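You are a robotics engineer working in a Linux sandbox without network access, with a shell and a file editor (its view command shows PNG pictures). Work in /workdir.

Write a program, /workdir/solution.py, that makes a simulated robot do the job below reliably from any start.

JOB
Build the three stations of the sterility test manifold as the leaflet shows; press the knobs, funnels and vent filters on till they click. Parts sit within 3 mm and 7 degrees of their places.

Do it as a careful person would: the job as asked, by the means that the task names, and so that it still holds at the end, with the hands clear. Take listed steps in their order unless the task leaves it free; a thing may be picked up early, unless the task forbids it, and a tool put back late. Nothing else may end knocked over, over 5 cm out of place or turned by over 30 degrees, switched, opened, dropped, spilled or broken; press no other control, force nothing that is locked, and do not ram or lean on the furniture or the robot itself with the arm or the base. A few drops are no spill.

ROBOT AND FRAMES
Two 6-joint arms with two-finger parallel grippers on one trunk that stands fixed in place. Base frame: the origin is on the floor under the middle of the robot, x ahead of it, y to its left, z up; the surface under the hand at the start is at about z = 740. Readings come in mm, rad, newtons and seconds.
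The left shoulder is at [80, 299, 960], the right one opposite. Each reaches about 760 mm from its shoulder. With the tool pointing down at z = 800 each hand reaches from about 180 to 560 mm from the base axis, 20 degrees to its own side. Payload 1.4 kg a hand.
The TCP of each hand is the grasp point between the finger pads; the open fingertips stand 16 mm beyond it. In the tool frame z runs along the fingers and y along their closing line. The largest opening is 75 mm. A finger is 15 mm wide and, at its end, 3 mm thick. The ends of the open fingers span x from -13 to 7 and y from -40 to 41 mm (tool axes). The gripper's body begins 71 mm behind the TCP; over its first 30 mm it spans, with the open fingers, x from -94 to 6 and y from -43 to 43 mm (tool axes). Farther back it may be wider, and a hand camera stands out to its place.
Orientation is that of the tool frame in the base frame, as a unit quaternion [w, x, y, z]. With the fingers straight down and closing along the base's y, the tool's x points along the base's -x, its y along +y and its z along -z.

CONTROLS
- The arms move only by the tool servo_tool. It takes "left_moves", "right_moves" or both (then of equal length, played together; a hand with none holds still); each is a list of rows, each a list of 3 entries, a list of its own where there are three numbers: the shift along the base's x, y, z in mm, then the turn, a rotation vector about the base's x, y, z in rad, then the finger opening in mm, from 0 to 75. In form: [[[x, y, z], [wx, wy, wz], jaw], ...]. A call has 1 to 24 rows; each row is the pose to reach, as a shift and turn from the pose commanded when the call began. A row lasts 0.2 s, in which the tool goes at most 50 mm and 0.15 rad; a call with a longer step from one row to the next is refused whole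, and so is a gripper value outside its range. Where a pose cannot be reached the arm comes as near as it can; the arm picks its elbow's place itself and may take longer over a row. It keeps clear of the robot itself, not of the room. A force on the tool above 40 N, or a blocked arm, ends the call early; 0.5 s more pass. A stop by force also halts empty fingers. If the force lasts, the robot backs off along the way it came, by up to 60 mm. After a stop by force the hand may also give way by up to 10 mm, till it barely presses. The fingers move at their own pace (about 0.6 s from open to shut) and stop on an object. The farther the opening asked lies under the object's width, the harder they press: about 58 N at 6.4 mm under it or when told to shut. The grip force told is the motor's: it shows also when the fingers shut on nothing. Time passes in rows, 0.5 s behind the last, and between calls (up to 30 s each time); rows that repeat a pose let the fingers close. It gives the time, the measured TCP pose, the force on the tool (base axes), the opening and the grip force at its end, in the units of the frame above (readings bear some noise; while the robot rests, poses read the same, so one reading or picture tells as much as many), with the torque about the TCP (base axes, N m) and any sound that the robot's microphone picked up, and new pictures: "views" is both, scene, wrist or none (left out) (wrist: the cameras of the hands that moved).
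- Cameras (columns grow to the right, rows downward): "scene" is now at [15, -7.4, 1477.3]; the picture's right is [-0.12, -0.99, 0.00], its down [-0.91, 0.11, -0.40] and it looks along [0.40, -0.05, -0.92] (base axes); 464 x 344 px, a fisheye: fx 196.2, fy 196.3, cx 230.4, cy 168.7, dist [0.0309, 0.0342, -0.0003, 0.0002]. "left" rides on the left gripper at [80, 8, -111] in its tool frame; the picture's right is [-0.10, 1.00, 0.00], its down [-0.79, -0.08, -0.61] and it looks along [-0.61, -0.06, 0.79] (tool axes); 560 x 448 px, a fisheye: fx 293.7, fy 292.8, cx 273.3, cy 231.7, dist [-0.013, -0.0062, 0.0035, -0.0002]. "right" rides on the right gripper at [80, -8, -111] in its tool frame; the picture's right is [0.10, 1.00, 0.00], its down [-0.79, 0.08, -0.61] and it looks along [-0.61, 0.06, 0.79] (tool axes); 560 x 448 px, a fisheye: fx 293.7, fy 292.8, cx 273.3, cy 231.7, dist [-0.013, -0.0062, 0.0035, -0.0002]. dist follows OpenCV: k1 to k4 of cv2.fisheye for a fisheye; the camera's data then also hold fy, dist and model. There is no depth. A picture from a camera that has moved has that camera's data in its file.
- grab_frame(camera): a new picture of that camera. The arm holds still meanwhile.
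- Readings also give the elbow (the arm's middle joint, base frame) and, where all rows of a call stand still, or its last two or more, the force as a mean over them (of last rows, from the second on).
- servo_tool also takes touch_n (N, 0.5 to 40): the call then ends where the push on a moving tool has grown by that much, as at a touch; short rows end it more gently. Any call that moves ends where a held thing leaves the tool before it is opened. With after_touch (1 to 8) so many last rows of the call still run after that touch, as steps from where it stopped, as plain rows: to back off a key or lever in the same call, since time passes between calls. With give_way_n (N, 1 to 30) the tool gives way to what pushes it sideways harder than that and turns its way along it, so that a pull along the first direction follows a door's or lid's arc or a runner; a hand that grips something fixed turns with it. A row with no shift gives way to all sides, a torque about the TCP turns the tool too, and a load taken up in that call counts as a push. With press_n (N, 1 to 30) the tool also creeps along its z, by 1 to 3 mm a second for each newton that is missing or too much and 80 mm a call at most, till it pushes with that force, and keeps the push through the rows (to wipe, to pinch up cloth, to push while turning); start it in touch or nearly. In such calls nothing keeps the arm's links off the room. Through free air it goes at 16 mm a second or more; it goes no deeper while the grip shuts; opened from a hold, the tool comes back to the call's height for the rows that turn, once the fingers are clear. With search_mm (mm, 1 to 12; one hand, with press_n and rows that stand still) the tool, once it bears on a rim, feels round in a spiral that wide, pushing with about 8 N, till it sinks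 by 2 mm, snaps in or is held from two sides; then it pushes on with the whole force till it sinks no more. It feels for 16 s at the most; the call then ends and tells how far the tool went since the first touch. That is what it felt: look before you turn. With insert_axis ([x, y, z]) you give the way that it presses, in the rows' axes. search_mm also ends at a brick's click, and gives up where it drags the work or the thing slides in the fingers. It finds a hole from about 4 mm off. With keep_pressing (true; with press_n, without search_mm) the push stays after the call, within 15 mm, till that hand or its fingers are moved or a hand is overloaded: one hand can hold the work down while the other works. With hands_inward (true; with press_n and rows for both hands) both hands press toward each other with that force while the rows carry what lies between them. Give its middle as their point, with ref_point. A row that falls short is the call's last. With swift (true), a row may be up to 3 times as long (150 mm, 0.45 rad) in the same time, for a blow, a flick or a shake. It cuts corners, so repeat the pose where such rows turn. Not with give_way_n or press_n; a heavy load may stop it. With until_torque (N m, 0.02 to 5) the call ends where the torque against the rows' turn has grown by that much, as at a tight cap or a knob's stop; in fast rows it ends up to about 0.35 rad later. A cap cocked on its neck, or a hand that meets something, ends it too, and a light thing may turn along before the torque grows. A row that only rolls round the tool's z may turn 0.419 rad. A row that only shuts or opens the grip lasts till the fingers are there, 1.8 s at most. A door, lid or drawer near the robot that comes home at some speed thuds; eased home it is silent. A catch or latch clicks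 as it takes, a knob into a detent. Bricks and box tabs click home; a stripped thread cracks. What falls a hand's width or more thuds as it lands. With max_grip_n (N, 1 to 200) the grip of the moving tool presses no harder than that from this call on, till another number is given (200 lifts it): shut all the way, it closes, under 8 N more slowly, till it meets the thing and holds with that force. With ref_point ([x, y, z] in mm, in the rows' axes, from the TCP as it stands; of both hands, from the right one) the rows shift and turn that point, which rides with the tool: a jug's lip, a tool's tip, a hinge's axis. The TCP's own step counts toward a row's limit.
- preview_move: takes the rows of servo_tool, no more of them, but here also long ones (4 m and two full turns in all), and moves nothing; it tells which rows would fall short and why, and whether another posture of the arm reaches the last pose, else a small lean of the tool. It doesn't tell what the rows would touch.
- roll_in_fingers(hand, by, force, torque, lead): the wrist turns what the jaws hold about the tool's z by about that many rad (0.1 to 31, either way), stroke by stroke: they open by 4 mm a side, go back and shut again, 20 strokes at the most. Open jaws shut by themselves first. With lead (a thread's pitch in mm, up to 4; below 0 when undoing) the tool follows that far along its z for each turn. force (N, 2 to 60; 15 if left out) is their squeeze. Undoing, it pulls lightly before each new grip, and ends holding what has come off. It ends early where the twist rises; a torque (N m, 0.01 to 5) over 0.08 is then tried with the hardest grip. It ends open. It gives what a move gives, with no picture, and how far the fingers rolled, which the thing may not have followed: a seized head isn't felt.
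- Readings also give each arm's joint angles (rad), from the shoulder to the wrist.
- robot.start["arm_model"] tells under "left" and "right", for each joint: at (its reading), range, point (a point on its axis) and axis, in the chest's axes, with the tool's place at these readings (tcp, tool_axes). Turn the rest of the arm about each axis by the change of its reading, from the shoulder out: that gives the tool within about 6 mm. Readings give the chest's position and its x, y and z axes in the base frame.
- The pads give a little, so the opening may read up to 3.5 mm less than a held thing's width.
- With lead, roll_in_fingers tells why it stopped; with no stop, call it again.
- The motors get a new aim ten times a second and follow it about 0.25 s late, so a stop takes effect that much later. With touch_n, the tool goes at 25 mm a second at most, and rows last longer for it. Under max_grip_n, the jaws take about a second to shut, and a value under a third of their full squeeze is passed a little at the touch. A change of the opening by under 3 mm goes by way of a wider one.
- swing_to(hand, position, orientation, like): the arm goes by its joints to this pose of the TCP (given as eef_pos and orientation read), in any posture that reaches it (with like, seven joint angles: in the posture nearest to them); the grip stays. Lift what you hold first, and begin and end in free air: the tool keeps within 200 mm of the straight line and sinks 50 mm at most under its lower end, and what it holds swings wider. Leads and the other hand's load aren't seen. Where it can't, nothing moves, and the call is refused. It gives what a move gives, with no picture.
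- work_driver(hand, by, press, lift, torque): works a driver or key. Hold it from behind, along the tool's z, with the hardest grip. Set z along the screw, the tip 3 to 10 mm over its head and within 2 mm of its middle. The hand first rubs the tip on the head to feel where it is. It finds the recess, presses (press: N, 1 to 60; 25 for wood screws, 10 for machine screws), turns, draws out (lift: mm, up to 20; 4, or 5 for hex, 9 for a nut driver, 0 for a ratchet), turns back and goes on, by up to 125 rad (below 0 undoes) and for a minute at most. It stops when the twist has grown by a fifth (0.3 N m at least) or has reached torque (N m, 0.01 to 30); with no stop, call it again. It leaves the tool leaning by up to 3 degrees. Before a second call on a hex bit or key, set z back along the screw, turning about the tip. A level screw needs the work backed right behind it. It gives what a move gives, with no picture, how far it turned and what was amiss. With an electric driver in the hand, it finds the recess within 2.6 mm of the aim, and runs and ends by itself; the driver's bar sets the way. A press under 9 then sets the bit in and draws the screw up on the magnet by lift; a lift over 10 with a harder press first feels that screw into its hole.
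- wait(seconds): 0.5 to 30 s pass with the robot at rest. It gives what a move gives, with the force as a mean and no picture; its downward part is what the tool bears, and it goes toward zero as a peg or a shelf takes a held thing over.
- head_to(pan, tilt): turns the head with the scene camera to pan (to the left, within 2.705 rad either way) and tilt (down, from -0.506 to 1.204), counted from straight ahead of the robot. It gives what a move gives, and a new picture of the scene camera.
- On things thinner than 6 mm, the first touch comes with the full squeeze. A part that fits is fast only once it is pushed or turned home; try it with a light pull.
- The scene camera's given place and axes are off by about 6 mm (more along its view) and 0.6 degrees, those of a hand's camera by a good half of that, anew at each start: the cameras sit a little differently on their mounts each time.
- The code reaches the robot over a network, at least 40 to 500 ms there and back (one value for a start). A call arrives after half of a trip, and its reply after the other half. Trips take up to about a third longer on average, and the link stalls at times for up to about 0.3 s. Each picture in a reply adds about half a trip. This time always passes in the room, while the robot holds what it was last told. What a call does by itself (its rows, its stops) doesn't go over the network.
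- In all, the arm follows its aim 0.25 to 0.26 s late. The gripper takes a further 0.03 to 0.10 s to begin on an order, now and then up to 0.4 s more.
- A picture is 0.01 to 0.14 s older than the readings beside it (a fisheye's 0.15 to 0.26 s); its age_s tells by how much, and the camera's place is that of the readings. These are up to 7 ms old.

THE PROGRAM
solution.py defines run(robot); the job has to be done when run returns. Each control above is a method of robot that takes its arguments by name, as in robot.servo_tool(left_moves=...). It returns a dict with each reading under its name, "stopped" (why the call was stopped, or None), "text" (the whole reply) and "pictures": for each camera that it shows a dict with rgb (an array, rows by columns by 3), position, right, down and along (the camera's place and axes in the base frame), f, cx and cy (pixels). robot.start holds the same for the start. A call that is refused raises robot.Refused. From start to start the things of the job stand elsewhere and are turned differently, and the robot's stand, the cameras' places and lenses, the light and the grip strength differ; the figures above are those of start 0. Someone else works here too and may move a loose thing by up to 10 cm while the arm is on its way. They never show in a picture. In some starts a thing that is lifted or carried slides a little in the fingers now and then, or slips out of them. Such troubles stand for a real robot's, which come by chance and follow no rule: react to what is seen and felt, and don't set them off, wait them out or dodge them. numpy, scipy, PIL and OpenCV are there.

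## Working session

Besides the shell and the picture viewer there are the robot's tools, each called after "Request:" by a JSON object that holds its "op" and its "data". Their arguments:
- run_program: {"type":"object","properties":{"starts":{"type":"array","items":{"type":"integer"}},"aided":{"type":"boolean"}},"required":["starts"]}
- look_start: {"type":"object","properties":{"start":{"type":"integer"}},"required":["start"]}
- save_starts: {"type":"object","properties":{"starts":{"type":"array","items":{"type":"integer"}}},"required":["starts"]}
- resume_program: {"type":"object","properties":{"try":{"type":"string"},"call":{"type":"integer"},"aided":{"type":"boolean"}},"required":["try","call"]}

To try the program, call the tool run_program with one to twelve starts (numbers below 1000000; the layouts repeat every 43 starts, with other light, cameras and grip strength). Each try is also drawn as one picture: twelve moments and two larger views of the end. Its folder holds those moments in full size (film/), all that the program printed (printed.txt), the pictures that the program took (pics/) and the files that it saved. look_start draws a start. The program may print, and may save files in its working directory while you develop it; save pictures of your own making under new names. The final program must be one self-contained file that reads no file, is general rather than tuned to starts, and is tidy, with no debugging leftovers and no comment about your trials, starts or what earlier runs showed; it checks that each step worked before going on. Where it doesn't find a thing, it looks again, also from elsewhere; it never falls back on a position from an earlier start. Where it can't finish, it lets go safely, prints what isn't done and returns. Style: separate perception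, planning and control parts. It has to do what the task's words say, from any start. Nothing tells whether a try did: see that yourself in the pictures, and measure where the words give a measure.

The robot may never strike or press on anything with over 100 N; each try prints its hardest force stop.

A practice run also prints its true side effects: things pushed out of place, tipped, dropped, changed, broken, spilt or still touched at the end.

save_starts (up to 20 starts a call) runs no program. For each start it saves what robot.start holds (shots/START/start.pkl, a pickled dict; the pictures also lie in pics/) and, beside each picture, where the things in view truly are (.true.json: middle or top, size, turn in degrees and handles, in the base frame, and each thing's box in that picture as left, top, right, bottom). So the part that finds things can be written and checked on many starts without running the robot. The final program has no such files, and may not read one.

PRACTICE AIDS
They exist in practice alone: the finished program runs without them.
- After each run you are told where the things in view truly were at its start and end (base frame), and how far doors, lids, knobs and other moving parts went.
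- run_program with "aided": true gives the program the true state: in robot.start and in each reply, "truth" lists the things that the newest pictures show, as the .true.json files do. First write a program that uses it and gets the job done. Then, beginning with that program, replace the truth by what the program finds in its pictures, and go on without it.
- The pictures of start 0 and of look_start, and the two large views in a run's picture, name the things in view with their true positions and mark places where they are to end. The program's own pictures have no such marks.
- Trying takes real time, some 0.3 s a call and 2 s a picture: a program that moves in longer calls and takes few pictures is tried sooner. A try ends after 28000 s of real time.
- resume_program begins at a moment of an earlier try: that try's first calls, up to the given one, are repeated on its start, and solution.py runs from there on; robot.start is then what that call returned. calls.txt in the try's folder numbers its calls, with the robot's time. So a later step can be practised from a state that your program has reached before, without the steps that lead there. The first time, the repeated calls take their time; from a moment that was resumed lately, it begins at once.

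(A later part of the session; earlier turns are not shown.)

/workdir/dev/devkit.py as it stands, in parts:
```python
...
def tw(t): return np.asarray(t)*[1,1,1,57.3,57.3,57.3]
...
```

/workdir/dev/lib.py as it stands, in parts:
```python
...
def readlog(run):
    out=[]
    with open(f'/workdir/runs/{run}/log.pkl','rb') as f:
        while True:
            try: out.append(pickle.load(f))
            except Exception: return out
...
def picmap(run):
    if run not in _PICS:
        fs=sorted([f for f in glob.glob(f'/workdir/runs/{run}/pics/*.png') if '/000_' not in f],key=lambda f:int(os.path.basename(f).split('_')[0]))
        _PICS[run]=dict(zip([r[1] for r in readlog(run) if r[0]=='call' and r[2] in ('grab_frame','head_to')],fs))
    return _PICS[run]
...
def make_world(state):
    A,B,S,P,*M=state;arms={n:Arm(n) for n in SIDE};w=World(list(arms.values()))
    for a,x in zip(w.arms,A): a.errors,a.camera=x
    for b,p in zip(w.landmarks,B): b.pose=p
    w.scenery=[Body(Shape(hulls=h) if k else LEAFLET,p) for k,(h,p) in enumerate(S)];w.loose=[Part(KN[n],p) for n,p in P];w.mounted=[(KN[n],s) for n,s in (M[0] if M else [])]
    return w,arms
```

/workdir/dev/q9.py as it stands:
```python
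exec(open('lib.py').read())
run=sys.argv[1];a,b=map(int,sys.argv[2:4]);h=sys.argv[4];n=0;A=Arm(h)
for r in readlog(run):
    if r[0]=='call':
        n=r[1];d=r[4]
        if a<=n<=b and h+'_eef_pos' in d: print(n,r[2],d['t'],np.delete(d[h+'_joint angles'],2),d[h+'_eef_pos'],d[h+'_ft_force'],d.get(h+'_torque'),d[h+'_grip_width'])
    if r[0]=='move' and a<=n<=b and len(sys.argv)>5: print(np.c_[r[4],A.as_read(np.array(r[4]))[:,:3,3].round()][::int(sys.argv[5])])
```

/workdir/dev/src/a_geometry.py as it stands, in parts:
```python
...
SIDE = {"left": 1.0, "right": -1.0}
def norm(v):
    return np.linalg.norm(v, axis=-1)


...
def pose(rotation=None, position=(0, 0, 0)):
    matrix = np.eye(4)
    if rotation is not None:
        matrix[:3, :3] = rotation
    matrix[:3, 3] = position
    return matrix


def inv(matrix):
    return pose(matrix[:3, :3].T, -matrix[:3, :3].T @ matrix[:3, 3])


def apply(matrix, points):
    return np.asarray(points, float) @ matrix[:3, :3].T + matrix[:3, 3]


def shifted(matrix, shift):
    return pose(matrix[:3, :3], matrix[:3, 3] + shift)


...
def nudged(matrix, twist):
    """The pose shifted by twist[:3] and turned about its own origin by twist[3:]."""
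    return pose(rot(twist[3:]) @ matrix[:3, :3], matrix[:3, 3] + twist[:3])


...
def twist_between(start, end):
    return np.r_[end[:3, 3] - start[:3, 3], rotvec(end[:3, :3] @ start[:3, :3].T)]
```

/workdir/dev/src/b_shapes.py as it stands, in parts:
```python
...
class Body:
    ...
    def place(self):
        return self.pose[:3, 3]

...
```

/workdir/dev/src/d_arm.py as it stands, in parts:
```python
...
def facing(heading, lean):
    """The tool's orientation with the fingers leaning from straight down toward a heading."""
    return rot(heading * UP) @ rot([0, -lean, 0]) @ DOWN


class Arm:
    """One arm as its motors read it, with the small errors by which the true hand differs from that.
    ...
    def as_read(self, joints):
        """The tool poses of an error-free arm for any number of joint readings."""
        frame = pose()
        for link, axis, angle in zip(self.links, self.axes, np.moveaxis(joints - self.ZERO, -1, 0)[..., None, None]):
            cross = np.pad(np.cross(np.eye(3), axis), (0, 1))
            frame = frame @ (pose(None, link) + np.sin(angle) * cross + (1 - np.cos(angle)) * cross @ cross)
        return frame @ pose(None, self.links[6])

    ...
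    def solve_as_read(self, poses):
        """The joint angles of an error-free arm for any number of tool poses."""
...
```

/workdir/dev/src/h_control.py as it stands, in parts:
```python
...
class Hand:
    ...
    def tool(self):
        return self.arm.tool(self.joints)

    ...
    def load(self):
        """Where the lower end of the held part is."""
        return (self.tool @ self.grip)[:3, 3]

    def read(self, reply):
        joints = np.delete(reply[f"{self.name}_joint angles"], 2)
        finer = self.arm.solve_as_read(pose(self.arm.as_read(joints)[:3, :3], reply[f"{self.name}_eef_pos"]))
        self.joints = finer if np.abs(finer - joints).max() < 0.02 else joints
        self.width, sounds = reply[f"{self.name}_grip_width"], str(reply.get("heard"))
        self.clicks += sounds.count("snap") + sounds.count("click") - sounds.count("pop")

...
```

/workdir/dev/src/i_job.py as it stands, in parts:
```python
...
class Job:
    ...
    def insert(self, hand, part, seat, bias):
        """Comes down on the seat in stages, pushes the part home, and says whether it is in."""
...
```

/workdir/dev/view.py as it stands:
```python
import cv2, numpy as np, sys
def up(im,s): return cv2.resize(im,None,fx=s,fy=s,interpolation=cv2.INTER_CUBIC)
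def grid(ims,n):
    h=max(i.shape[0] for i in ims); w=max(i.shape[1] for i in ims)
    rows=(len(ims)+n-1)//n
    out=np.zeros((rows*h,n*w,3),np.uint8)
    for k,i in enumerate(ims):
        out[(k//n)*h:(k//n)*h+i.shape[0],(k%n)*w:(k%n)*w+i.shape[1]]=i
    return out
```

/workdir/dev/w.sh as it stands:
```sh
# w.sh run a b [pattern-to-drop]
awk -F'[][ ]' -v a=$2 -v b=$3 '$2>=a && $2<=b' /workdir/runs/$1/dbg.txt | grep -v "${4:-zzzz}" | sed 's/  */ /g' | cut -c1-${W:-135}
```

```bash
cd /workdir/dev; cat > /tmp/x4.py <<'E'
exec(open('lib.py').read())
for run in sorted(glob.glob('/workdir/runs/01[69]*')+glob.glob('/workdir/runs/02*')):
    run=os.path.basename(run);L=readlog(run);W=[r[2] for r in L if r[0]=='world'][-1];out=[]
    for i,h in enumerate(SIDE):
        C=[r for r in L if r[0]=='call' and r[2]=='servo_tool' and h+'_moves' in r[3]]
        T=np.array([norm(r[4][h+'_torque']) for r in C]);P=np.array([r[4][h+'_joint angles'][4] for r in C])
        out+=[h,round(W[0][i][0][3,4],3),P.max(),[(r[1],round(t,1),p) for r,t,p in zip(C,T,P) if t>.6][:3]]
    print(run,*out)
E
python3 - < /tmp/x4.py | sed 's/np.float64//g' | cut -c1-170; python3 q9.py 020_start13 16 33 right; python3 q9.py 020_start13 468 474 right 8
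```

```text
016_start1 left -0.036 1.386 [] right 0.038 1.384 []
016_start15 left -0.029 1.379 [] right 0.01 1.431 []
016_start21 left 0.002 1.396 [] right -0.078 1.51 []
016_start22 left 0.044 1.384 [] right 0.002 1.377 []
016_start3 left -0.021 1.45 [] right -0.026 1.461 []
016_start6 left 0.026 1.415 [] right 0.025 1.443 []
016_start7 left -0.034 1.382 [] right 0.011 1.384 []
016_start8 left 0.066 1.377 [] right 0.021 1.468 []
019_start15 left -0.027 1.384 [] right 0.017 1.384 []
019_start18 left -0.057 1.382 [] right -0.038 1.382 []
019_start20 left 0.04 1.379 [] right -0.045 1.381 []
019_start23 left -0.003 1.382 [] right -0.037 1.386 []
019_start3 left -0.023 1.381 [] right -0.023 1.384 []
019_start6 left 0.031 1.379 [] right 0.027 1.382 []
020_start10 left 0.009 1.382 [] right -0.041 1.377 []
020_start11 left 0.049 1.381 [] right -0.017 1.381 []
020_start13 left 0.027 1.419 [] right 0.18 1.381 [(442, (0.7), (1.276)), (443, (1.1), (1.353)), (445, (1.1), (1.358))]
020_start14 left 0.029 1.379 [] right 0.007 1.382 []
020_start19 left 0.062 1.386 [] right -0.026 1.381 []
020_start2 left -0.065 1.428 [] right -0.026 1.384 []
020_start5 left -0.092 1.381 [] right -0.025 1.377 []
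020_start9 left 0.018 1.492 [] right -0.029 1.504 []
17 servo_tool 40.0 [-0.85  0.35  1.42  1.38  1.58  0.01] [270.1, -539.5, 980.8] [-1.3, 0.1, -0.5] [-0.02, -0.01, 0.07] 75.1
18 servo_tool 42.5 [-0.58  0.26  1.67  1.29  1.6  -0.4 ] [279.5, -470.1, 949.5] [0.5, -0.9, 0.9] [0.02, 0.02, -0.05] 75.1
20 servo_tool 46.1 [0.54 0.23 1.71 1.29 1.55 0.28] [281.4, -150.5, 950.0] [-2.4, -1.9, -1.0] [0.07, 0.0, -0.09] 75.1
22 servo_tool 48.2 [0.45 0.56 1.32 1.08 1.59 0.1 ] [428.8, -119.2, 921.5] [-2.9, -0.9, -0.4] [0.02, 0.0, 0.0] 75.1
24 servo_tool 52.4 [ 0.27  0.64  1.21  1.28  1.57 -1.39] [479.8, -229.7, 920.9] [-2.9, -0.3, -0.7] [-0.04, -0.02, -0.03] 75.1
26 servo_tool 57.9 [-0.19  0.65  1.2   1.29  1.57  0.38] [448.4, -359.6, 920.0] [-9.5, 1.5, -3.2] [0.0, -0.01, 0.11] 75.1
27 servo_tool 61.5 [-0.38  0.67  1.17  1.3   1.57  1.09] [459.9, -417.9, 920.5] [-10.3, 3.7, -2.8] [0.04, -0.15, 0.07] 75.1
29 servo_tool 65.7 [-0.26  0.46  1.57  0.86  1.53 -0.15] [448.5, -401.7, 897.2] [-0.3, -0.1, -0.3] [0.0, 0.02, -0.06] 75.1
31 servo_tool 98.5 [-0.85  0.36  1.41  1.38  1.57  0.01] [270.8, -540.2, 978.4] [2.1, -2.4, 0.9] [0.04, -0.04, -0.01] 75.1
32 servo_tool 100.7 [-0.85  0.36  1.41  1.38  1.57  0.01] [270.7, -540.2, 978.4] [2.4, -0.8, 0.5] [0.0, -0.01, 0.0] 75.1
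468 wait 772.0 [1.11 0.72 0.97 1.38 1.58 0.13] [242.2, 75.4, 944.7] [1.0, 0.2, -3.0] [0.87, -0.42, -0.02] 53.4
469 servo_tool 780.8 [-0.05  0.8   0.94  1.25  2.04 -0.83] [517.2, -425.0, 951.1] [-2.3, -2.0, -6.3] [-0.02, -1.61, -0.06] 53.4
[[   1.1     0.73    0.95    1.4     1.58    0.13  245.     74.    949.  ]
 [   0.86    0.74    0.94    1.41    1.65   -0.08  342.      4.    945.  ]
 [   0.42    0.77    0.93    1.44    1.79   -0.46  461.   -180.    943.  ]]
470 servo_tool 784.0 [-0.15  0.92  1.27  1.06  2.07 -0.93] [455.0, -473.1, 827.1] [0.8, 1.4, -0.4] [0.01, -0.02, -0.04] 53.4
[[  -0.06    0.81    0.92    1.47    1.93   -0.87  476.   -416.    948.  ]
 [  -0.11    0.89    1.2     1.11    1.95   -0.91  475.   -441.    844.  ]]
471 servo_tool 785.5 [-0.15  0.94  1.28  1.05  2.08 -0.93] [451.3, -473.4, 820.4] [-1.5, 0.7, -1.0] [-0.02, -0.04, 0.01] 53.4
[[  -0.11    0.92    1.29    1.01    1.95   -0.91  469.   -440.    812.  ]]
472 servo_tool 787.1 [-0.15  0.92  1.28  1.05  2.08 -0.94] [454.6, -474.6, 826.3] [0.8, -0.4, 0.4] [0.0, 0.06, 0.01] 53.4
[[  -0.11    0.9     1.28    1.01    1.95   -0.92  472.   -442.    818.  ]]
473 servo_tool 788.6 [-0.15  0.93  1.27  1.06  2.08 -0.93] [452.5, -473.9, 823.4] [-1.2, 0.6, -0.2] [-0.04, -0.05, 0.0] 53.4
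[[  -0.11    0.92    1.29    1.01    1.95   -0.91  469.   -440.    812.  ]]
474 servo_tool 790.2 [-0.15  0.93  1.27  1.05  2.08 -0.93] [453.3, -473.9, 823.4] [1.9, 0.0, 0.3] [-0.05, 0.01, 0.01] 53.4
[[  -0.11    0.9     1.28    1.01    1.95   -0.92  472.   -442.    818.  ]]
```

```bash
cd /workdir/dev; cat > /tmp/x5.py <<'E'
exec(open('lib.py').read())
L=readlog('020_start13')
for r in [r for r in L if r[0]=='world'][1::6]: e=r[2][0][1][0];print(r[1],(e[:6,3:]*Arm('right').axes).sum(1).round(3),e[0,:3])
print([(j['range']) for j in pickle.load(open('/workdir/shots/13/start.pkl','rb'))['arm_model']['right']['joints']] if 0 else pickle.load(open('/workdir/shots/13/start.pkl','rb'))['arm_model']['right'])
for r in L:
    if r[0]=='call' and r[1] in (440,442,469): print({k:v for k,v in r[4].items() if 'left' not in k and 'chest' not in k and k!='text'})
E
python3 - < /tmp/x5.py | cut -c1-900
```

```text
30 [-0.    0.01  0.    0.17 -0.04 -0.02] [30.17 -2.05 -5.53]
93 [-0.    0.01  0.    0.17 -0.04 -0.02] [29.93 -1.89 -5.48]
170 [-0.    0.01  0.    0.17 -0.04 -0.02] [29.67 -1.73 -5.47]
249 [-0.    0.01  0.    0.17 -0.04 -0.02] [29.66 -1.8  -5.47]
334 [-0.    0.01  0.01  0.17 -0.04 -0.03] [31.37 -1.25 -5.5 ]
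421 [-0.    0.01  0.    0.18 -0.04 -0.03] [30.94 -1.71 -8.2 ]
450 [-0.    0.01 -0.    0.17 -0.04 -0.03] [31.24 -1.63 -9.37]
462 [-0.    0.01 -0.    0.17 -0.04 -0.03] [31.24 -1.63 -9.37]
538 [-0.    0.01 -0.01  0.17 -0.04 -0.03] [36.19 -0.16 -8.64]
603 [-0.    0.01 -0.01  0.18 -0.04 -0.03] [37.21  0.13 -9.02]
{'at': [-0.30142, 0.10978, 0.0, 1.77762, 1.26152, 1.57446, -0.30857], 'range': [[-2.58309, 3.01942], [-1.53589, 2.05949], [0.0, 0.0], [0.03491, 3.05433], [-1.53589, 1.53589], [0.03491, 3.10669], [-2.05949, 2.05949]], 'point': [[60.0, -300.0, -40.9], [79.1, -305.9, 0.0], [79.1, -305.9, 0.0], [106.7, -314.5, 262.4], [346.9, -389.2, 243.1], [384.1, -400.8, 168.9], [346.1, -389.1, 133.8]], 'axis': [[0.0, 0.0, 1.0], [0.2969, 0.9549, 0.0], [0.0, 0.0, 0.0], [0.2969, 0.9549, 0.0], [0.2969, 0.9549, 0.0], [-0.9549, 0.2969, 0.0073], [-0.008, -0.0013, -1.0]], 'slides': [False, False, False, False, False, False, False], 'tcp': [301.0, -389.6, 3.2], 'tool_axes': [[-0.9999, -0.007, 0.0081], [-0.007, 1.0, -0.0012], [-0.008, -0.0013, -1.0]]}
{'stopped': 'stopped in row 13 (right hand): the force on the tool passed its limit at 40 N (the readings are from after the stop); the commanded pose is now the measured one', 't': 694.7, 'right_eef_pos': [468.1, 164.4, 958.7], 'right_orientation': [-0.116, 0.54, 0.789, 0.268], 'right_ft_force': [-1.3, -2.0, -7.6], 'right_torque': [0.13, -0.04, 0.0], 'right_grip_width': 53.4, 'right_finger_force': 51.4, 'right_joint angles': [0.693, 1.038, 0.0, 0.585, 1.038, 1.211, 1.984], 'right_elbow': [250.0, -141.9, 1094.0], "right joints allow a turn about the tool's z of": [0.0, 0.0], 'head pan, tilt': [0.002, 1.1], 'stops so far': '1, the hardest at 40 N', 'stopped in row 13 (right hand)': 'the force on the tool passed its limit at 40 N (the readings are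 from after the stop); the commanded pose is now the measured one'}
{'stopped': None, 't': 704.3, 'right_eef_pos': [304.6, 143.8, 907.1], 'right_orientation': [0.015, -0.107, 0.987, 0.119], 'right_ft_force': [3.7, 5.8, 0.0], 'right_torque': [0.6, -0.32, -0.04], 'right_grip_width': 53.4, 'right_finger_force': 50.6, 'right_joint angles': [0.963, 0.979, 0.0, 0.688, 1.276, 1.438, 0.763], 'right_elbow': [196.0, -104.0, 1106.8], "right joints allow a turn about the tool's z of": [1.222, -2.967], 'head pan, tilt': [0.002, 1.1], 'stops so far': '1, the hardest at 40 N'}
{'stopped': None, 't': 780.8, 'right_eef_pos': [517.2, -425.0, 951.1], 'right_orientation': [-0.032, -0.357, 0.903, -0.238], 'right_ft_force': [-2.3, -2.0, -6.3], 'right_torque': [-0.02, -1.61, -0.06], 'right_grip_width': 53.4, 'right_finger_force': 51.3, 'right_joint angles': [-0.047, 0.799, 0.0, 0.941, 1.251, 2.035, -0.834], 'right_elbow': [269.0, -309.9, 1144.1], "right joints allow a turn about the tool's z of": [0.175, -1.222], 'head pan, tilt': [0.002, 1.1], 'stops so far': '1, the hardest at 40 N'}
```

```bash
cd /workdir/dev; cat > /tmp/x6.py <<'E'
exec(open('lib.py').read())
D=[];E=[]
for run in sorted(glob.glob('/workdir/runs/01[23469]*')+glob.glob('/workdir/runs/02*')):
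    run=os.path.basename(run);L=readlog(run);W=[r[2] for r in L if r[0]=='world']
    if not W: continue
    for i,h in enumerate(SIDE):
        e=W[-1][0][i][0];o=(e[:6,3:]*Arm(h).axes).sum(1);E.append(np.r_[o,e[0,:3]*[1,SIDE[h],1]-W[-1][0][1-i][0][0,:3]*0])
        for r in L:
            if r[0]=='call': n=r[1]
            if r[0]=='move' and r[1]==h and not(run=='020_start13' and 439<n<475): D+=[a+o for a in r[4]]
D=np.array(D);E=np.array(E)
for lo in np.arange(-.9,.9,.1):
    k=(D[:,4]-np.pi/2>lo)&(D[:,4]-np.pi/2<lo+.1)
    if k.any(): print(round(lo,1),k.sum(),np.sort(D[k,3])[-1:],(D[k,3]>1.38).sum(),D[k][D[k,3].argmax(),5].round(2),D[k,3].min().round(2))
print(E.std(0).round(3)*[*[57]*6,1,1,1],np.abs(E).max(0).round(3));print(np.polyfit(E[:,3],E[:,6],1),np.corrcoef(E[:,3],E[:,6])[0,1],np.polyfit(E[:,4],E[:,7],1),np.corrcoef(E[:,4],E[:,7])[0,1])
E
python3 - < /tmp/x6.py; cat probe.txt | head -30
```

```text
-0.9 203 [1.52] 6 -1.5 0.9
-0.8 30 [1.52] 10 -1.47 0.87
-0.7 106 [1.5] 7 -1.27 -0.11
-0.6 338 [1.49] 7 -1.07 0.01
-0.5 472 [1.47] 6 -0.91 0.03
-0.4 682 [1.46] 8 -0.75 -0.05
-0.3 1644 [1.45] 7 -0.54 -0.63
-0.2 4425 [1.48] 34 0.55 -0.56
-0.1 36008 [1.56] 1534 -0.01 -0.47
-0.0 22625 [1.53] 982 0.47 -0.46
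0.1 3081 [1.42] 5 -0.38 -0.6
0.2 944 [1.48] 4 -0.45 0.04
0.3 840 [1.53] 3 -1.47 -0.16
0.4 516 [1.54] 3 -1.56 0.12
0.5 169 [1.22] 0 -1.06 0.24
0.6 67 [1.2] 0 -1.07 0.24
0.7 69 [1.05] 0 1.35 0.05
[ 0.29  0.34  0.23  2.56  1.37  2.11 10.37  4.18  2.28] [ 0.01  0.03  0.01  0.18  0.06  0.11 37.59 11.44  9.1 ]
[196.05   1.58] 0.8422362684196821 [-62.65  -0.63] -0.36211235755437976
def run(robot):
    job=Job(Spy(robot));job.hands['left'].jaw=30;job.park(*job.hands.values());rng=np.random.default_rng(2);out=[];t0=time.time();B=hand_balls(60)
    beam=Body(Shape(hulls=[box_hull((-400,-600,800),(175,600,865))]),pose())
    while time.time()-t0<900 and len(out)<1600:
        hand=job.hands['left' if len(out)%2==0 else 'right'];arm=hand.arm
        T=pose(rot(np.r_[rng.normal(size=2)*0.4+(0,.25),0])@facing(rng.uniform(-3.14,3.14),0),(420,rng.uniform(-600,600),750+abs(rng.normal())*70))
        Ts=np.array([shifted(T,(-x,0,0)) for x in range(0,290,3)]);Cn=Ts[:,None,:3,3]+B[:,:3]@T[:3,:3].T;g=(beam.distance(Cn)-B[:,3]).min(1)
        if g.min()>0: continue
        Ts=np.array([shifted(Ts[(g<0).argmax()],(x,0,0)) for x in np.linspace(30,-30,21)]);J=arm.solve_as_read(Ts)
        if arm.leeway(J).min()<0.03: continue
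        start=arm.as_read(hand.aim);far=shifted(Ts[0],(60,0,30));Ts=[arm.as_read(arm.solve_as_read(far)*k+hand.aim*(1-k)) for k in (.33,.66)]+[far]+list(Ts)
        for t in Ts[:2]: t[0,3]=max(t[0,3],330)
        jaw=float(rng.choice([30,75]));rows=[[t[:3].tolist(),t[3:].tolist(),jaw] for t in (twist_between(start,q) for q in Ts)]
        try: r=robot.preview_move(**{hand.name+'_moves':rows})['text']
        except robot.Refused as e: r=str(e)
        out.append((hand.name,jaw,Ts,r))
    pickle.dump(out,open('probe.pkl','wb'));print(len(out))
```

```bash
cd /workdir/dev; cat > m1.py <<'E'
exec(open('lib.py').read())
from scipy.optimize import least_squares
def data(run,h):
    F=[r[1] for r in readlog(run) if r[0]=='fit' and r[1]['who']=='match' and r[1]['hand']==h and r[1]['score']>.45 and r[1]['count']>200]
    out=[]
    for f in F:
        if all(norm(f['joints']-o[0])>.08 or o[1]!=f['bodies'][0][0] for o in out): out.append((f['joints'],f['bodies'][0][0],inv(f['bodies'][0][1])@f['cam']@inv(f['mount']),f['bodies'][0][1]))
    return out
def fit(run,h,mode):
    D=data(run,h);A=Arm(h);J=np.array([d[0] for d in D]);names=sorted({d[1] for d in D},key=lambda n:n!='manifold');P0={d[1]:d[3] for d in D}
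    def res(x):
        T=A.as_read(J)
        if mode=='A': T=pose(None,x[6:9])@A.as_read(J+x[:6])
        if mode=='B': T=pose(None,x[21:24])@A.as_read(A.solve_as_read(pose(None,x[6:9])@T)+x[:6])
        T=T@nudged(pose(),x[9:15]);P={n:P0[n] if not k else nudged(P0[n],np.insert(x[12+3*k:15+3*k],2,[0,0,0])) for k,n in enumerate(names)}
        r=np.array([twist_between(t,P[d[1]]@d[2]) for t,d in zip(T,D)])*[1,1,1,200,200,200]
        return np.r_[r.ravel(),x[9:12]/1.5,x[12:15]*200,x[15:]*.05]
    s=least_squares(res,np.zeros(24),loss='soft_l1');r=s.fun[:6*len(D)].reshape(-1,6)
    print(run,h,mode,len(D),round(s.cost,1),r.std(0),s.x[:6].round(3),s.x[6:9],s.x[21:])
if __name__=='__main__':
  for run,h in (('020_start13','right'),('020_start5','left'),('016_start21','right'),('020_start2','left'),('016_start8','left'),('020_start19','left')):
    for m in 'AB': fit(run,h,m)
E
python3 m1.py
```

```text
020_start13 right A 34 92.4 [1.56 1.26 1.28 1.03 1.26 0.53] [-0.01  0.01 -0.01  0.19 -0.04 -0.03] [ 36.18  -3.5  -16.03] [0. 0. 0.]
020_start13 right B 34 83.9 [1.13 0.95 1.25 0.92 1.3  0.57] [-0.    0.01 -0.02  0.2  -0.03 -0.03] [  0.01 -11.3   60.24] [ 36.97   7.99 -77.57]
020_start5 left A 41 76.3 [0.93 1.04 0.86 0.71 1.52 0.51] [ 0.01  0.01 -0.   -0.1   0.   -0.01] [-17.82   3.6   -1.31] [0. 0. 0.]
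020_start5 left B 41 67.0 [0.88 0.95 0.87 0.53 1.47 0.51] [ 0.01  0.01 -0.   -0.1   0.   -0.01] [ 28.76  -9.18 -28.45] [-47.76  12.72  28.66]
016_start21 right A 27 53.0 [0.89 0.83 1.37 0.67 0.96 0.48] [-0.    0.01 -0.01 -0.08 -0.   -0.  ] [-18.37   1.42  -1.14] [0. 0. 0.]
016_start21 right B 27 50.0 [0.88 0.82 1.22 0.57 1.   0.55] [ 0.    0.01 -0.01 -0.08  0.01 -0.  ] [-0.11 34.41 -5.12] [-18.16 -34.06   7.34]
020_start2 left A 47 87.4 [0.94 1.24 0.94 0.87 0.79 0.43] [-0.01  0.01 -0.02 -0.06 -0.02 -0.04] [-21.73   3.99  -3.67] [0. 0. 0.]
020_start2 left B 47 75.0 [0.79 1.03 0.9  0.69 0.8  0.44] [-0.01  0.01 -0.01 -0.07 -0.02 -0.04] [ 19.35  -5.99 -43.31] [-41.17   9.95  42.4 ]
016_start8 left A 47 164.7 [0.96 1.02 2.16 1.65 1.1  0.61] [-0.01 -0.    0.01  0.07 -0.   -0.01] [ 10.23  10.74 -10.12] [0. 0. 0.]
016_start8 left B 47 135.6 [0.99 1.19 1.99 0.93 1.05 0.47] [-0.01  0.01 -0.    0.06 -0.01 -0.01] [-77.98   1.71 -20.77] [84.78 10.73 15.07]
020_start19 left A 39 100.7 [0.86 1.15 1.67 1.08 1.18 0.59] [ 0.01  0.01  0.    0.06  0.04 -0.04] [11.26 -2.42 -7.44] [0. 0. 0.]
020_start19 left B 39 89.9 [0.71 1.19 1.48 0.9  1.27 0.49] [ 0.01  0.01  0.    0.06  0.04 -0.04] [-49.5  -14.94 -15.38] [59.72 12.54  9.54]
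```

```bash
cd /workdir/dev; cat > /tmp/x7.py <<'E'
exec(open('lib.py').read())
def show(run,h,calls,truth):
    L=readlog(run);w,arms=make_world([r for r in L if r[0]=='world' and r[1]<calls[0]][-1][2]);A=arms[h];off=np.r_[truth-w.manifold.place[:2],0];print('world offset',off,[a.errors[0,:3] for a in w.arms])
    for r in L:
        if r[0]=='call' and r[1] in calls:
            j=np.delete(r[4][h+'_joint angles'],2);T=shifted(A.tool(j),off);k=A.solve_as_read(T)
            print(r[1],j,k,twist_between(A.as_read(k),T)[:3],r[4][h+'_torque'])
show('020_start13','right',(439,440,441,442,443,447,453,468,469,470),(408,48))
show('020_start13','right',(31,24,27,17),(408,48))
m=[t for t in json.load(open(glob.glob('/workdir/shots/21/pics/*scene.true.json')[0])) if 'manifold' in str(t)[:80]] if os.path.exists('/workdir/shots/21') else 0;print(str(m)[:200])
show('016_start21','right',(334,336,338,340),m[0]['centre'][:2])
E
python3 - < /tmp/x7.py | cut -c1-200
```

```text
world offset [10.9  -3.67  0.  ] [array([ 0.74,  1.77, -4.23]), array([31.24, -1.63, -9.37])]
439 [0.53 0.69 1.08 1.18 1.27 1.61] [0.47 0.89 0.78 1.48 1.24 1.52] [-0.  0.  0.] [0.01, -0.14, 0.02]
440 [0.69 1.04 0.58 1.04 1.21 1.98] [0.63 1.25 0.24 1.38 1.16 1.89] [11.59  8.45  4.84] [0.13, -0.04, 0.0]
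441 [0.69 0.99 0.58 1.04 1.21 1.98] [0.63 1.2  0.24 1.37 1.16 1.89] [10.91  7.98  5.24] [-0.05, -0.03, 0.0]
442 [0.96 0.98 0.69 1.28 1.44 0.76] [0.89 1.23 0.24 1.66 1.4  0.66] [0.8  0.98 0.44] [0.6, -0.32, -0.04]
443 [1.1  0.94 0.83 1.35 1.57 0.13] [1.02 1.04 0.69 1.58 1.55 0.02] [-0. -0.  0.] [0.98, -0.45, 0.0]
447 [1.1  0.88 0.88 1.36 1.57 0.13] [1.02 0.97 0.76 1.57 1.55 0.02] [-0. -0.  0.] [0.84, -0.36, -0.02]
453 [1.11 0.81 0.93 1.37 1.58 0.13] [1.02 0.9  0.82 1.57 1.55 0.02] [-0. -0.  0.] [0.85, -0.37, -0.04]
468 [1.11 0.72 0.97 1.38 1.58 0.13] [1.02 0.8  0.89 1.57 1.55 0.02] [ 0. -0. -0.] [0.87, -0.42, -0.02]
469 [-0.05  0.8   0.94  1.25  2.04 -0.83] [-0.06  1.19  0.24  1.74  1.99 -0.87] [ 0.2  -0.01  0.08] [-0.02, -1.61, -0.06]
470 [-0.15  0.92  1.27  1.06  2.07 -0.93] [-0.15  1.13  0.92  1.39  2.03 -0.95] [-0. -0.  0.] [0.01, -0.02, -0.04]
world offset [ 9.74 -3.64  0.  ] [array([-0.34,  2.79, -4.02]), array([30.17, -2.05, -5.53])]
17 [-0.85  0.35  1.42  1.38  1.58  0.01] [-0.78  0.48  1.27  1.56  1.53  0.06] [-0. -0.  0.] [-0.02, -0.01, 0.07]
24 [ 0.27  0.64  1.21  1.28  1.57 -1.39] [ 0.23  0.82  0.95  1.54  1.54 -1.45] [-0.  0.  0.] [-0.04, -0.02, -0.03]
27 [-0.38  0.67  1.17  1.3   1.57  1.09] [-0.36  0.88  0.85  1.59  1.53  1.09] [0. 0. 0.] [0.04, -0.15, 0.07]
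31 [-0.85  0.36  1.41  1.38  1.57  0.01] [-0.79  0.5   1.26  1.57  1.52  0.05] [0. 0. 0.] [0.04, -0.04, -0.01]
[]Traceback (most recent call last):
  File "<stdin>", line 11, in <module>
IndexError: list index out of range
```

```bash
cd /workdir/dev; cat >> lib.py <<'E'
def start_truth(s):
    out=[]
    for f in glob.glob(f'/workdir/shots/{s}/pics/*.true.json'):
        t=json.load(open(f));out+=t if isinstance(t,list) else [x for v in t.values() if isinstance(v,list) for x in v if isinstance(x,dict)]
    return out
E
cat > m2.py <<'E'
exec(open('lib.py').read())
X=[];Y=[];Z=[]
for run in sorted(glob.glob('/workdir/runs/01[469]*')+glob.glob('/workdir/runs/02*')):
    run=os.path.basename(run);s=run.split('start')[1];m=[t for t in start_truth(s) if 'manifold' in t['name']]
    W=[r[2] for r in readlog(run) if r[0]=='world']
    if not m: continue
    w,arms=make_world(W[1]);off=np.r_[m[0]['centre'][:2]-w.manifold.place[:2],0];S=pickle.load(open(f'/workdir/shots/{s}/start.pkl','rb'))
    for h,A in arms.items():
        o=(A.errors[:6,3:]*A.axes).sum(1);X.append(np.r_[o[3:],1]);Y.append((A.errors[0,:3]+off)*[1,A.side,1])
        Z.append([(A.tool(j)[:3,3]+off-A.as_read(j)[:3,3])*[1,A.side,1] for j in (np.delete(S[h+'_joint angles'],2),*[A.solve_as_read(pose(facing(0,0),(x,y*A.side,z))) for x,y,z in((400,300,800),(400,200,800),(400,100,800),(300,300,950))])])
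X=np.array(X);Y=np.array(Y);c=np.linalg.lstsq(X,Y,rcond=None)[0];print(len(X),c.round(1),(Y-X@c).std(0),np.abs(Y-X@c).max(0),Y.std(0));print(np.mean(Z,0),np.std(Z,0),np.abs(Z).max(0))
E
python3 m2.py
```

```text
52 [[ 234.1  -10.3  -30.4]
 [ -28.6 -124.3    9.9]
 [  -3.9   40.4    3. ]
 [   0.8   -0.5   -1.2]] [1.15 1.58 1.29] [2.69 3.96 4.53] [10.12  3.58  1.87]
[[-0.    0.16 -0.53]
 [-0.02  0.27  0.11]
 [-0.15  0.93  0.01]
 [-0.28  1.43 -0.35]
 [ 0.48  0.27 -0.15]] [[2.22 3.68 0.94]
 [1.64 1.2  0.54]
 [1.18 2.88 0.59]
 [1.19 5.13 0.78]
 [1.38 1.32 0.75]] [[ 5.98 10.6   3.6 ]
 [ 3.56  3.1   1.36]
 [ 3.32 12.09  1.28]
 [ 2.97 21.57  2.51]
 [ 3.48  3.61  2.51]]
```

```bash
cd /workdir/dev; sh w.sh 020_start2 150 176 "overview\|board\|register"; echo; sh w.sh 020_start2 202 212 "overview\|board\|register" | head -12;  echo; sh w.sh 020_start2 516 532 "overview\|board\|register"; echo; sh w.sh 020_start14 40 56 "overview\|board\|register"
```

```text
[152 276s] refit filter base pic 152 score 0.64 like 1.00 n 249 tilt 0.4 [361.17 255.19 745.01] [ 0.25 -0.34 -0.32 0. -0.08 -0. ]
[155 280s] take miss [ 0.7 -0.69 -0.36]
[156 282s] closed 53.1 54.9
[157 283s] ===== deliver 1.3 0.0 [521.66 11. 772. ] [0.55 1.14 0.77 0.92 1.59 0.03] slant 22
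[160 291s] held pic 160 score 0.60 n 248 in tool [ 0.3 -0.28 -0.38 0.5 0.01 -0.08]
[162 293s] held pic 162 score 0.61 n 248 in tool [ 0.07 -0.05 0. 0.07 0.12 -0.02]
[162 293s] stage1 off [-5.6 1. -1.77] tilt 1.3
[165 298s] held pic 165 score 0.61 n 248 in tool [-0.03 -0.06 0.03 0.05 -0.06 -0.02]
[165 298s] stage2 off [-0.01 -0.33 -1.39] tilt 0.8 bias [-0.25 0.01 0. ]
[166 301s] entered [ 1.03 -0.08 15.91] of 20.0 force [-0.1 -0. 0.7]
[167 303s] slid [-1.27 -0.14 -1.65] force [ 0.2 -0.2 0.8]
[168 304s] pressed 4 [-2.19 0.46 -1.63] force [-0.1 -0.1 -2.5]
[172 309s] refit filter base pic 172 score 0.69 like 1.00 n 253 tilt 1.0 [519.16 13.57 765.05] [-3.39 3.37 -6.95 0.45 0.85 -0. ]
[172 309s] CHECK filter base home False clicked 0
[172 309s] SETBACK the filter base is not home
[172 309s] ===== fetch filter base 2.3 left [519.16 13.57 765.05] [0.55 0.97 1.16 0.58 1.58 0.03]
[174 312s] refit filter base pic 174 score 0.14 like 0.00 n 246 tilt 6.3 [504.35 19.97 761.21] [-14.81 6.4 -3.84 0.66 5.33 0.03]
[174 312s] found filter base []
[174 312s] SETBACK things have moved round the filter base

[203 383s] found filter base ['[651. 288. 763.] t1 s0.66 e8.7', '[518. 12. 796.] t1 s0.57 e6.4']
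[203 383s] found membrane disc ['[419. 445. 748.] t1 s0.65 e10.0', '[335. 95. 747.] t4 s0.61 e8.4', '[286. 299. 747.] t1 s0.63 e8.0']
[203 383s] found vent filter ['[ 507. -171. 759.] t6 s0.55 e7.2', '[ 297. -288. 753.] t3 s0.49 e5.2', '[ 553. -475. 755.] t11 s0.48 e4.
[203 383s] found filter funnel ['[340. -11. 773.] t0 s0.61 e10.9', '[ 396. -476. 774.] t0 s0.56 e10.0', '[ 638. -335. 774.] t0 s0.52 e6
[203 383s] found funnel lid ['[ 402. -327. 758.] t1 s0.63 e11.5', '[ 550. -271. 758.] t1 s0.62 e10.0', '[ 650. -474. 751.] t3 s0.50 e4.
[203 383s] ===== fetch filter base 1.7 right [517.16 12.02 771.54] [0.59 0.99 1.1 0.59 1.58 0.04]
[205 404s] refit filter base pic 205 score 0.63 like 1.00 n 251 tilt 0.7 [518.7 13.17 770.71] [ 1.54 1.15 -0.83 0.12 -1.53 -0.02]
[205 404s] replan filter base 2.0 right [518.7 13.17 770.71] [0.6 0.96 1.16 0.52 1.6 0.03]
[208 407s] refit filter base pic 208 score 0.58 like 1.00 n 249 tilt 0.7 [519.02 12.7 771.25] [ 0.31 -0.47 0.54 -0.01 0.02 0. ]
[211 411s] take miss [ 0.63 -0.63 -0.17]
[212 413s] closed 53.4 54.9

[516 926s] refit funnel lid pic 516 score 0.55 like 1.00 n 279 tilt 0.8 [ 645.61 -472.56 741.78] [-0.66 0.57 0.6 0.23 0.13 0. ]
[519 930s] take miss [-0.34 -0.76 -0.96]
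[520 932s] closed 53.4 54.7
[521 933s] ===== deliver 3.3 -85.0 [506.3 96.68 861.7 ] [0.72 1. 0.81 0.72 1.59 0.02] slant 38
[524 941s] held pic 524 score 0.41 n 279 in tool [-1.68 0.2 2.3 0.21 -0.84 -0.06]
[524 941s] held pic 524 score 0.41 n 281 in tool [-1.92 0.2 2.66 0.28 -0.96 -0.02]
[524 941s] SETBACK the funnel lid is not to be seen in the fingers
[524 941s] ===== deliver 7.4 -85.0 [506.17 96.9 861.7 ] [0.72 1. 0.8 0.72 1.59 0.02] slant 38
[526 947s] held pic 526 score 0.43 n 278 in tool [-1.64 0.13 2.23 0.23 -0.82 -0.06]
[526 947s] refit filter funnel pic 526 score 0.58 like 1.00 n 326 tilt 0.3 [506.02 97.01 800.26] [-0.05 -0.03 -0.44 -0.34 0.08 -0. ]
[529 951s] held pic 529 score 0.45 n 281 in tool [-0.24 0.11 0.38 -0.11 -0.19 0.07]
[529 951s] refit filter funnel pic 529 score 0.60 like 1.00 n 272 tilt 0.5 [505.86 96.78 800.22] [-0.21 -0.23 -0.48 -0.4 0.24 0. ]
[529 951s] stage1 off [ 1.99 -0.55 0.47] tilt 0.6
[531 954s] held pic 531 score 0.45 n 280 in tool [ 0.09 0. -0.09 -0. 0.11 0. ]
[531 954s] refit filter funnel pic 531 score 0.59 like 1.00 n 242 tilt 0.4 [505.63 96.54 800.43] [-0.45 -0.39 -0.27 -0.39 0.19 -0. ]
[531 954s] stage2 off [-0.91 1.12 -2.71] tilt 0.1 bias [ 0.28 -0.01 -0. ]
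[532 956s] entered [0.69 0.53 6.71] of 7.0 force [ 0.6 0.9 -2. ]

[40 117s] take miss [ 0.63 -0.01 0.6 ]
[41 118s] closed 22.4 24.1
[42 120s] ===== deliver 0.6 85.0 [401.19 55. 770.5 ] [0.64 0.86 1.29 0.96 1.57 0.06] slant 0
[44 125s] held pic 44 score 0.58 n 165 in tool [ 3.05 -0.07 3.03 -0.77 12.71 0.19]
[44 125s] SETBACK the valve knob has turned in the fingers
[44 125s] ===== deliver 0.6 85.0 [400.91 54.58 770.5 ] [ 0.66 0.64 1.63 0.68 1.41 -0.75] slant 12
[46 129s] held pic 46 score 0.52 n 165 in tool [ 3.99 0.01 2.02 -1.15 13.21 0.26]
[49 133s] held pic 49 score 0.52 n 163 in tool [-0.24 -0.06 -0.04 -0.26 -0.4 0.05]
[49 133s] stage1 off [-0.66 -0.71 1.81] tilt 0.2
[52 136s] held pic 52 score 0.53 n 164 in tool [-0.17 0.12 0.19 -0.23 -0.12 0.04]
[52 136s] stage2 off [0.71 1.14 0.15] tilt 0.5 bias [ 0.13 -0.16 -0. ]
[53 138s] entered [-0.15 -1.04 8.99] of 15.0 force [ 0.1 -0.2 0.4]
[54 140s] slid [ 0.1 -0.9 0.95] force [ 0.3 -0.5 -1.8]
[55 141s] EXTRA {'heard': 'snap'}
[55 141s] pressed 8 [-0.28 -0.2 -1.24] force [-0.2 0.2 -6.7]
```

```bash
cd /workdir/dev; sh w.sh 020_start11 150 218 "overview\|board\|register"
```

```text
[151 282s] held pic 151 score 0.57 n 250 in tool [-0.06 -0.01 0.04 0.04 -0.02 -0.01]
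[151 282s] stage1 off [ 0.44 -0.05 1.58] tilt 0.4
[154 286s] held pic 154 score 0.57 n 250 in tool [ 0.01 -0.07 -0.06 0.09 -0.11 -0.03]
[154 286s] stage2 off [0.45 0.06 0.08] tilt 0.4 bias [-0.24 -0.07 0. ]
[155 288s] entered [ 0.09 1.04 15.17] of 20.0 force [ 0.2 -0.6 -1.7]
[156 290s] slid [ 1.02 0.69 -0.6 ] force [ 0.3 -0.6 -2. ]
[157 291s] pressed 4 [ 0.37 2.5 -1.65] force [-0.3 -0.3 -3.7]
[161 296s] refit filter base pic 161 score 0.66 like 1.00 n 252 tilt 0.6 [485.63 -4.55 771.26] [ 1.17 -0.83 -0.74 -0.62 0.03 -0. ]
[161 296s] CHECK filter base home True clicked 0
[161 296s] ===== fetch filter base 2.6 left [655.77 305.49 738.59] [ 0.01 1.09 1.04 0.42 1.59 -0.02]
[163 300s] refit filter base pic 163 score 0.66 like 1.00 n 251 tilt 0.7 [653.83 305.62 738.69] [-1.95 0.13 0.11 -1.09 0.42 -0.01]
[163 300s] replan filter base 2.7 left [653.83 305.62 738.69] [ 0. 1.09 1.03 0.43 1.57 -0.02]
[166 303s] refit filter base pic 166 score 0.62 like 1.00 n 250 tilt 0.5 [653.5 304.04 739.25] [-0.32 -1.58 0.56 0.03 0.16 -0. ]
[169 307s] take miss [0.12 0.06 0.49]
[170 309s] closed 53.2 54.9
[171 311s] ===== deliver 1.7 -85.0 [525.01 -78.42 772. ] [0.74 1.15 0.78 0.65 1.73 0.26] slant 30
[173 316s] held pic 173 score 0.53 n 251 in tool [-0.26 0.03 0.15 -0.41 -0.25 0.09]
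[176 320s] held pic 176 score 0.54 n 251 in tool [ 0.16 0.02 -0.2 -0.13 0.06 0.06]
[176 320s] stage1 off [ 2.18 -0.33 0.59] tilt 0.3
[178 323s] held pic 178 score 0.54 n 251 in tool [ 0.11 0.05 -0.09 0.02 0.06 -0.01]
[178 323s] stage2 off [-2.94 1.43 -4.11] tilt 1.5 bias [-0.26 -0.05 0. ]
[181 327s] held pic 181 score 0.53 n 251 in tool [-0.1 0.07 -0.02 -0.52 -0.11 0.11]
[184 331s] held pic 184 score 0.53 n 251 in tool [-0.07 -0.01 0. -0.04 -0.1 0.02]
[184 331s] stage1 off [4.26 1.39 2.76] tilt 0.4
[186 334s] held pic 186 score 0.52 n 251 in tool [ 0.17 0.09 -0.17 -0.1 -0.01 0.05]
[186 334s] stage2 off [-2.15 2.13 -3.93] tilt 0.5 bias [-0.26 -0.06 0. ]
[189 339s] held pic 189 score 0.52 n 251 in tool [-0.07 0.06 -0.11 -0.58 -0.17 0.13]
[192 343s] held pic 192 score 0.53 n 251 in tool [-0.07 -0.01 0.1 0.02 -0.02 -0.01]
[192 343s] stage1 off [3.31 2.4 3.43] tilt 0.2
[194 346s] held pic 194 score 0.53 n 250 in tool [ 0.12 0.01 -0.14 -0.01 -0.01 0.01]
[194 346s] stage2 off [-2.24 1.63 -4.73] tilt 0.5 bias [ 0.78 0.16 -0. ]
[197 350s] held pic 197 score 0.53 n 251 in tool [-0.26 0.05 0.14 -0.48 -0.25 0.11]
[200 355s] held pic 200 score 0.55 n 251 in tool [ 0.21 -0.04 -0.22 0.06 0.09 -0.03]
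[200 355s] stage1 off [2.61 2.65 2.44] tilt 0.1
[202 358s] held pic 202 score 0.53 n 251 in tool [ 0.03 0.12 -0.07 -0.2 -0.05 0.1 ]
[202 358s] stage2 off [-1.59 2.38 -4.05] tilt 0.7 bias [-1.13 -0.24 0. ]
[204 362s] SETBACK the filter base does not go into its seat
[204 362s] ===== deliver 4.1 -85.0 [525.6 -78.86 772. ] [ 0.69 1.16 0.76 0.67 1.42 -0.27] slant 30
[206 366s] held pic 206 score 0.53 n 251 in tool [-0.14 -0.03 0.02 -0.45 -0.36 0.1 ]
[209 369s] held pic 209 score 0.53 n 251 in tool [ 0. 0.05 -0. -0.16 -0.03 0.08]
[209 369s] stage1 off [0.7 2.62 0.55] tilt 0.2
[211 372s] held pic 211 score 0.54 n 250 in tool [ 0.03 0. -0.02 0.01 -0.01 -0.01]
[211 372s] stage2 off [-0.38 1.61 -2.31] tilt 0.9 bias [ 0.25 -0.1 -0. ]
[212 374s] entered [ 1.1 -0.4 17.93] of 20.0 force [-0.2 -0.1 0.5]
[213 376s] NUDGED [-1.19 -0.01 0.86]
[215 377s] held pic 215 score 0.55 n 248 in tool [ 0.14 0.02 -0.15 0.02 0.09 -0.01]
[215 377s] ON RIM? [ 0.16 -0.62 0.37]
[216 379s] slid [ 0.41 -1.78 1.33] force [ 0.1 -0.1 -0.4]
[217 380s] pressed 4 [-0.39 -1.41 -1.53] force [-0.5 0.4 -2.1]
```

```bash
cd /workdir/dev; cat > q10.py <<'E'
exec(open('lib.py').read())
run=sys.argv[1];a,b=map(int,sys.argv[2:4]);n=0;L=readlog(run);C={}
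for r in L:
    if r[0]=='view':
        P=json.load(open(picmap(run)[r[1]][:-4]+'.json'));C.setdefault(r[2],[]).append(apply(inv(Arm(r[2]).as_read(r[3])),P['position']))
for r in L:
    if r[0]=='call': n=r[1];d=r[4]
    if not a<=n<=b: continue
    if r[0]=='move': m=r
    if r[0]=='moved':
        h=m[1];A=Arm(h);print(n,m[5],len(m[4]),'aim',A.as_read(m[4][-1])[:3,3].round(1),'got-aim',(d[h+'_eef_pos']-A.as_read(m[4][-1])[:3,3]).round(1),'dq',((r[1]-m[4][-1])*1000).round(),'raw-fine',((np.delete(d[h+'_joint angles'],2)-r[1])*1000).round()[1:4],d[h+'_ft_force'])
    if r[0]=='view':
        P=json.load(open(picmap(run)[r[1]][:-4]+'.json'));print('  pic',r[1],'cam moved',(P['position']-apply(Arm(r[2]).as_read(r[3]),np.median(C[r[2]],0))).round(1))
    if r[0]=='fit' and r[1]['who']=='match': print('     reg',round(r[1]['score'],2),tw(twist_between(r[1]['prior'],r[1]['cam'])).round(1))
E
python3 q10.py 020_start11 180 194 | sed 's/  */ /g'; python3 q10.py 020_start2 159 174| sed 's/  */ /g'
```

```text
180 slide 6 aim [521.5 -85.2 871.1] got-aim [-0.7 -0.4 -0.7] dq [ 3. 18. -35. 23. 10. 8.] raw-fine [-7. 15. -8.] [-5.5, 5.1, -0.2]
 pic 181 cam moved [0.3 0.8 0.3]
 reg 0.6 [-3.9 1.1 -0.4 -0.1 0. -0.2]
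182 slide 6 aim [522.1 -92.8 856.9] got-aim [-1.5 2.8 -5.8] dq [-3. -4. 27. -9. -4. -1.] raw-fine [ 3. -9. 6.] [-4.3, 3.1, -1.4]
183 creep 4 aim [523.2 -94.5 847.8] got-aim [-1. 1. 1.9] dq [ -1. -10. 11. 1. -4. 1.] raw-fine [-3. 6. -3.] [-0.3, 0.9, 0.8]
 pic 184 cam moved [-0.1 0.2 0.1]
 reg 0.61 [ 1.3 0.1 0.2 0. -0.1 0.1]
185 creep 10 aim [517.8 -93.8 839. ] got-aim [-1.2 3.5 -6.1] dq [-4. 0. 18. -5. -5. -0.] raw-fine [ 4. -10. 7.] [3.9, -2.0, 0.2]
 pic 186 cam moved [-0.1 -0.5 0.1]
 reg 0.59 [ 0.9 -1. -0.4 0.1 -0.1 0.1]
187 slide 4 aim [517.5 -90.8 849.6] got-aim [-1.7 2.3 -8.1] dq [ -1. -5. 39. -24. 1. 1.] raw-fine [ 3. -8. 5.] [0.3, -0.1, -1.8]
188 slide 8 aim [522.6 -85.4 871.2] got-aim [-1.3 -0.8 0.4] dq [ 4. -22. 43. -25. 7. 8.] raw-fine [ 3. -6. 3.] [-4.5, 4.5, -0.2]
 pic 189 cam moved [-0. -0. 0.1]
 reg 0.62 [-1.9 -0.7 -0.3 -0. 0. -0.2]
190 slide 6 aim [522.3 -91.2 856.8] got-aim [-2.7 2.8 -5.5] dq [-2. -1. 17. 1. -6. -4.] raw-fine [ 3. -6. 3.] [3.9, -3.5, 0.3]
191 creep 4 aim [523.8 -93.4 847.6] got-aim [-0.7 1.2 3. ] dq [-2. -6. -2. 10. -6. -3.] raw-fine [ 1. -1. -0.] [-2.4, 3.2, -0.5]
 pic 192 cam moved [ 0.2 -0.3 -0.1]
 reg 0.6 [ 1.2 0.2 0.1 0. -0.1 0.1]
193 creep 10 aim [518.3 -94. 838.2] got-aim [-1. 2.7 -6.3] dq [-3. 10. 0. 6. -2. -1.] raw-fine [ 1. -2. 1.] [3.2, -2.8, -0.4]
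 pic 194 cam moved [ 0. -0. 0.2]
 reg 0.59 [ 0.6 -0.2 -0.1 0.1 -0.1 0. ]
159 route 7 aim [526.9 23.7 864.5] got-aim [2.2 0.9 2.2] dq [ -3. 2. -13. 4. 3. 5.] raw-fine [-5. 10. -5.] [10.0, -5.3, -0.4]
 pic 160 cam moved [-1. -0. -1.4]
 reg 0.66 [-3.3 2.4 -0.5 0.1 -0.1 0.2]
161 slide 5 aim [525.9 16.7 838.2] got-aim [-2.9 2. -2.4] dq [ -1. -15. 38. -13. -2. 1.] raw-fine [-3. 8. -4.] [-7.9, 4.6, -1.7]
 pic 162 cam moved [ 0.1 0.2 -0.2]
 reg 0.65 [-1.6 1.9 -0.8 0.1 -0. 0. ]
163 creep 7 aim [528.3 12.4 830.4] got-aim [-0.9 1.2 1.6] dq [ -2. -16. 25. -8. -2. 1.] raw-fine [-2. 2. -0.] [0.0, 0.5, 0.5]
164 creep 6 aim [526.6 12.1 825.4] got-aim [-1.2 1.3 0.2] dq [ -2. -18. 34. -16. -2. 3.] raw-fine [ 1. -3. 2.] [0.1, -0.2, 1.1]
 pic 165 cam moved [ 0. -0. -0.3]
 reg 0.66 [-0.5 0.7 -0.6 0.1 -0.1 -0.1]
166 creep 8 aim [526. 12. 818.2] got-aim [0.1 0.3 1.1] dq [-1. -7. 9. -5. 1. 5.] raw-fine [ 0. 0. -0.] [-1.9, 0.8, 0.1]
167 creep 7 aim [525.8 11.8 800.2] got-aim [-1.7 1.5 1.5] dq [ -1. -11. 15. 1. -0. 5.] raw-fine [-1. 3. -2.] [-4.8, 3.2, 0.8]
168 press 3 aim [513.2 19.7 783.3] got-aim [10.4 -5.4 18.4] dq [ -1. -35. 2. -26. 1. -1.] raw-fine [ 0. 0. -0.] [0.2, -0.5, 3.3]
169 push_home 3 aim [523.6 14.3 801.7] got-aim [0.7 0.1 0.2] dq [ -1. -10. 20. -17. -0. -1.] raw-fine [ 0. 2. -2.] [0.8, -1.2, 2.0]
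170 release 2 aim [523.6 14.3 801.7] got-aim [ 0.6 0.2 -0.3] dq [-2. -1. 3. -4. -2. -1.] raw-fine [ 1. -0. -0.] [-0.3, -0.4, 1.7]
171 slide 8 aim [523.6 15. 843.2] got-aim [ 1.3 -0.5 -2. ] dq [ -0. 14. -19. 4. 1. -1.] raw-fine [-3. 7. -5.] [7.0, -4.3, 0.7]
 pic 172 cam moved [-0.3 0.1 -0.6]
 reg 0.6 [ 2. -2.4 3.8 -0.6 -0.8 -0.1]
173 route 8 aim [519.9 18.2 839.1] got-aim [ 2.1 -2. 11.4] dq [ 0. -31. 19. -20. -2. 2.] raw-fine [ 1. 0. -1.] [-9.4, 6.1, 0.1]
 pic 174 cam moved [-2.5 1.8 -3.1]
 reg 0.11 [-0.8 -0.3 -0.5 -0. 0.1 0. ]
 reg 0.03 [ 2.4 0.8 -0.2 0. -0.1 -0. ]
```

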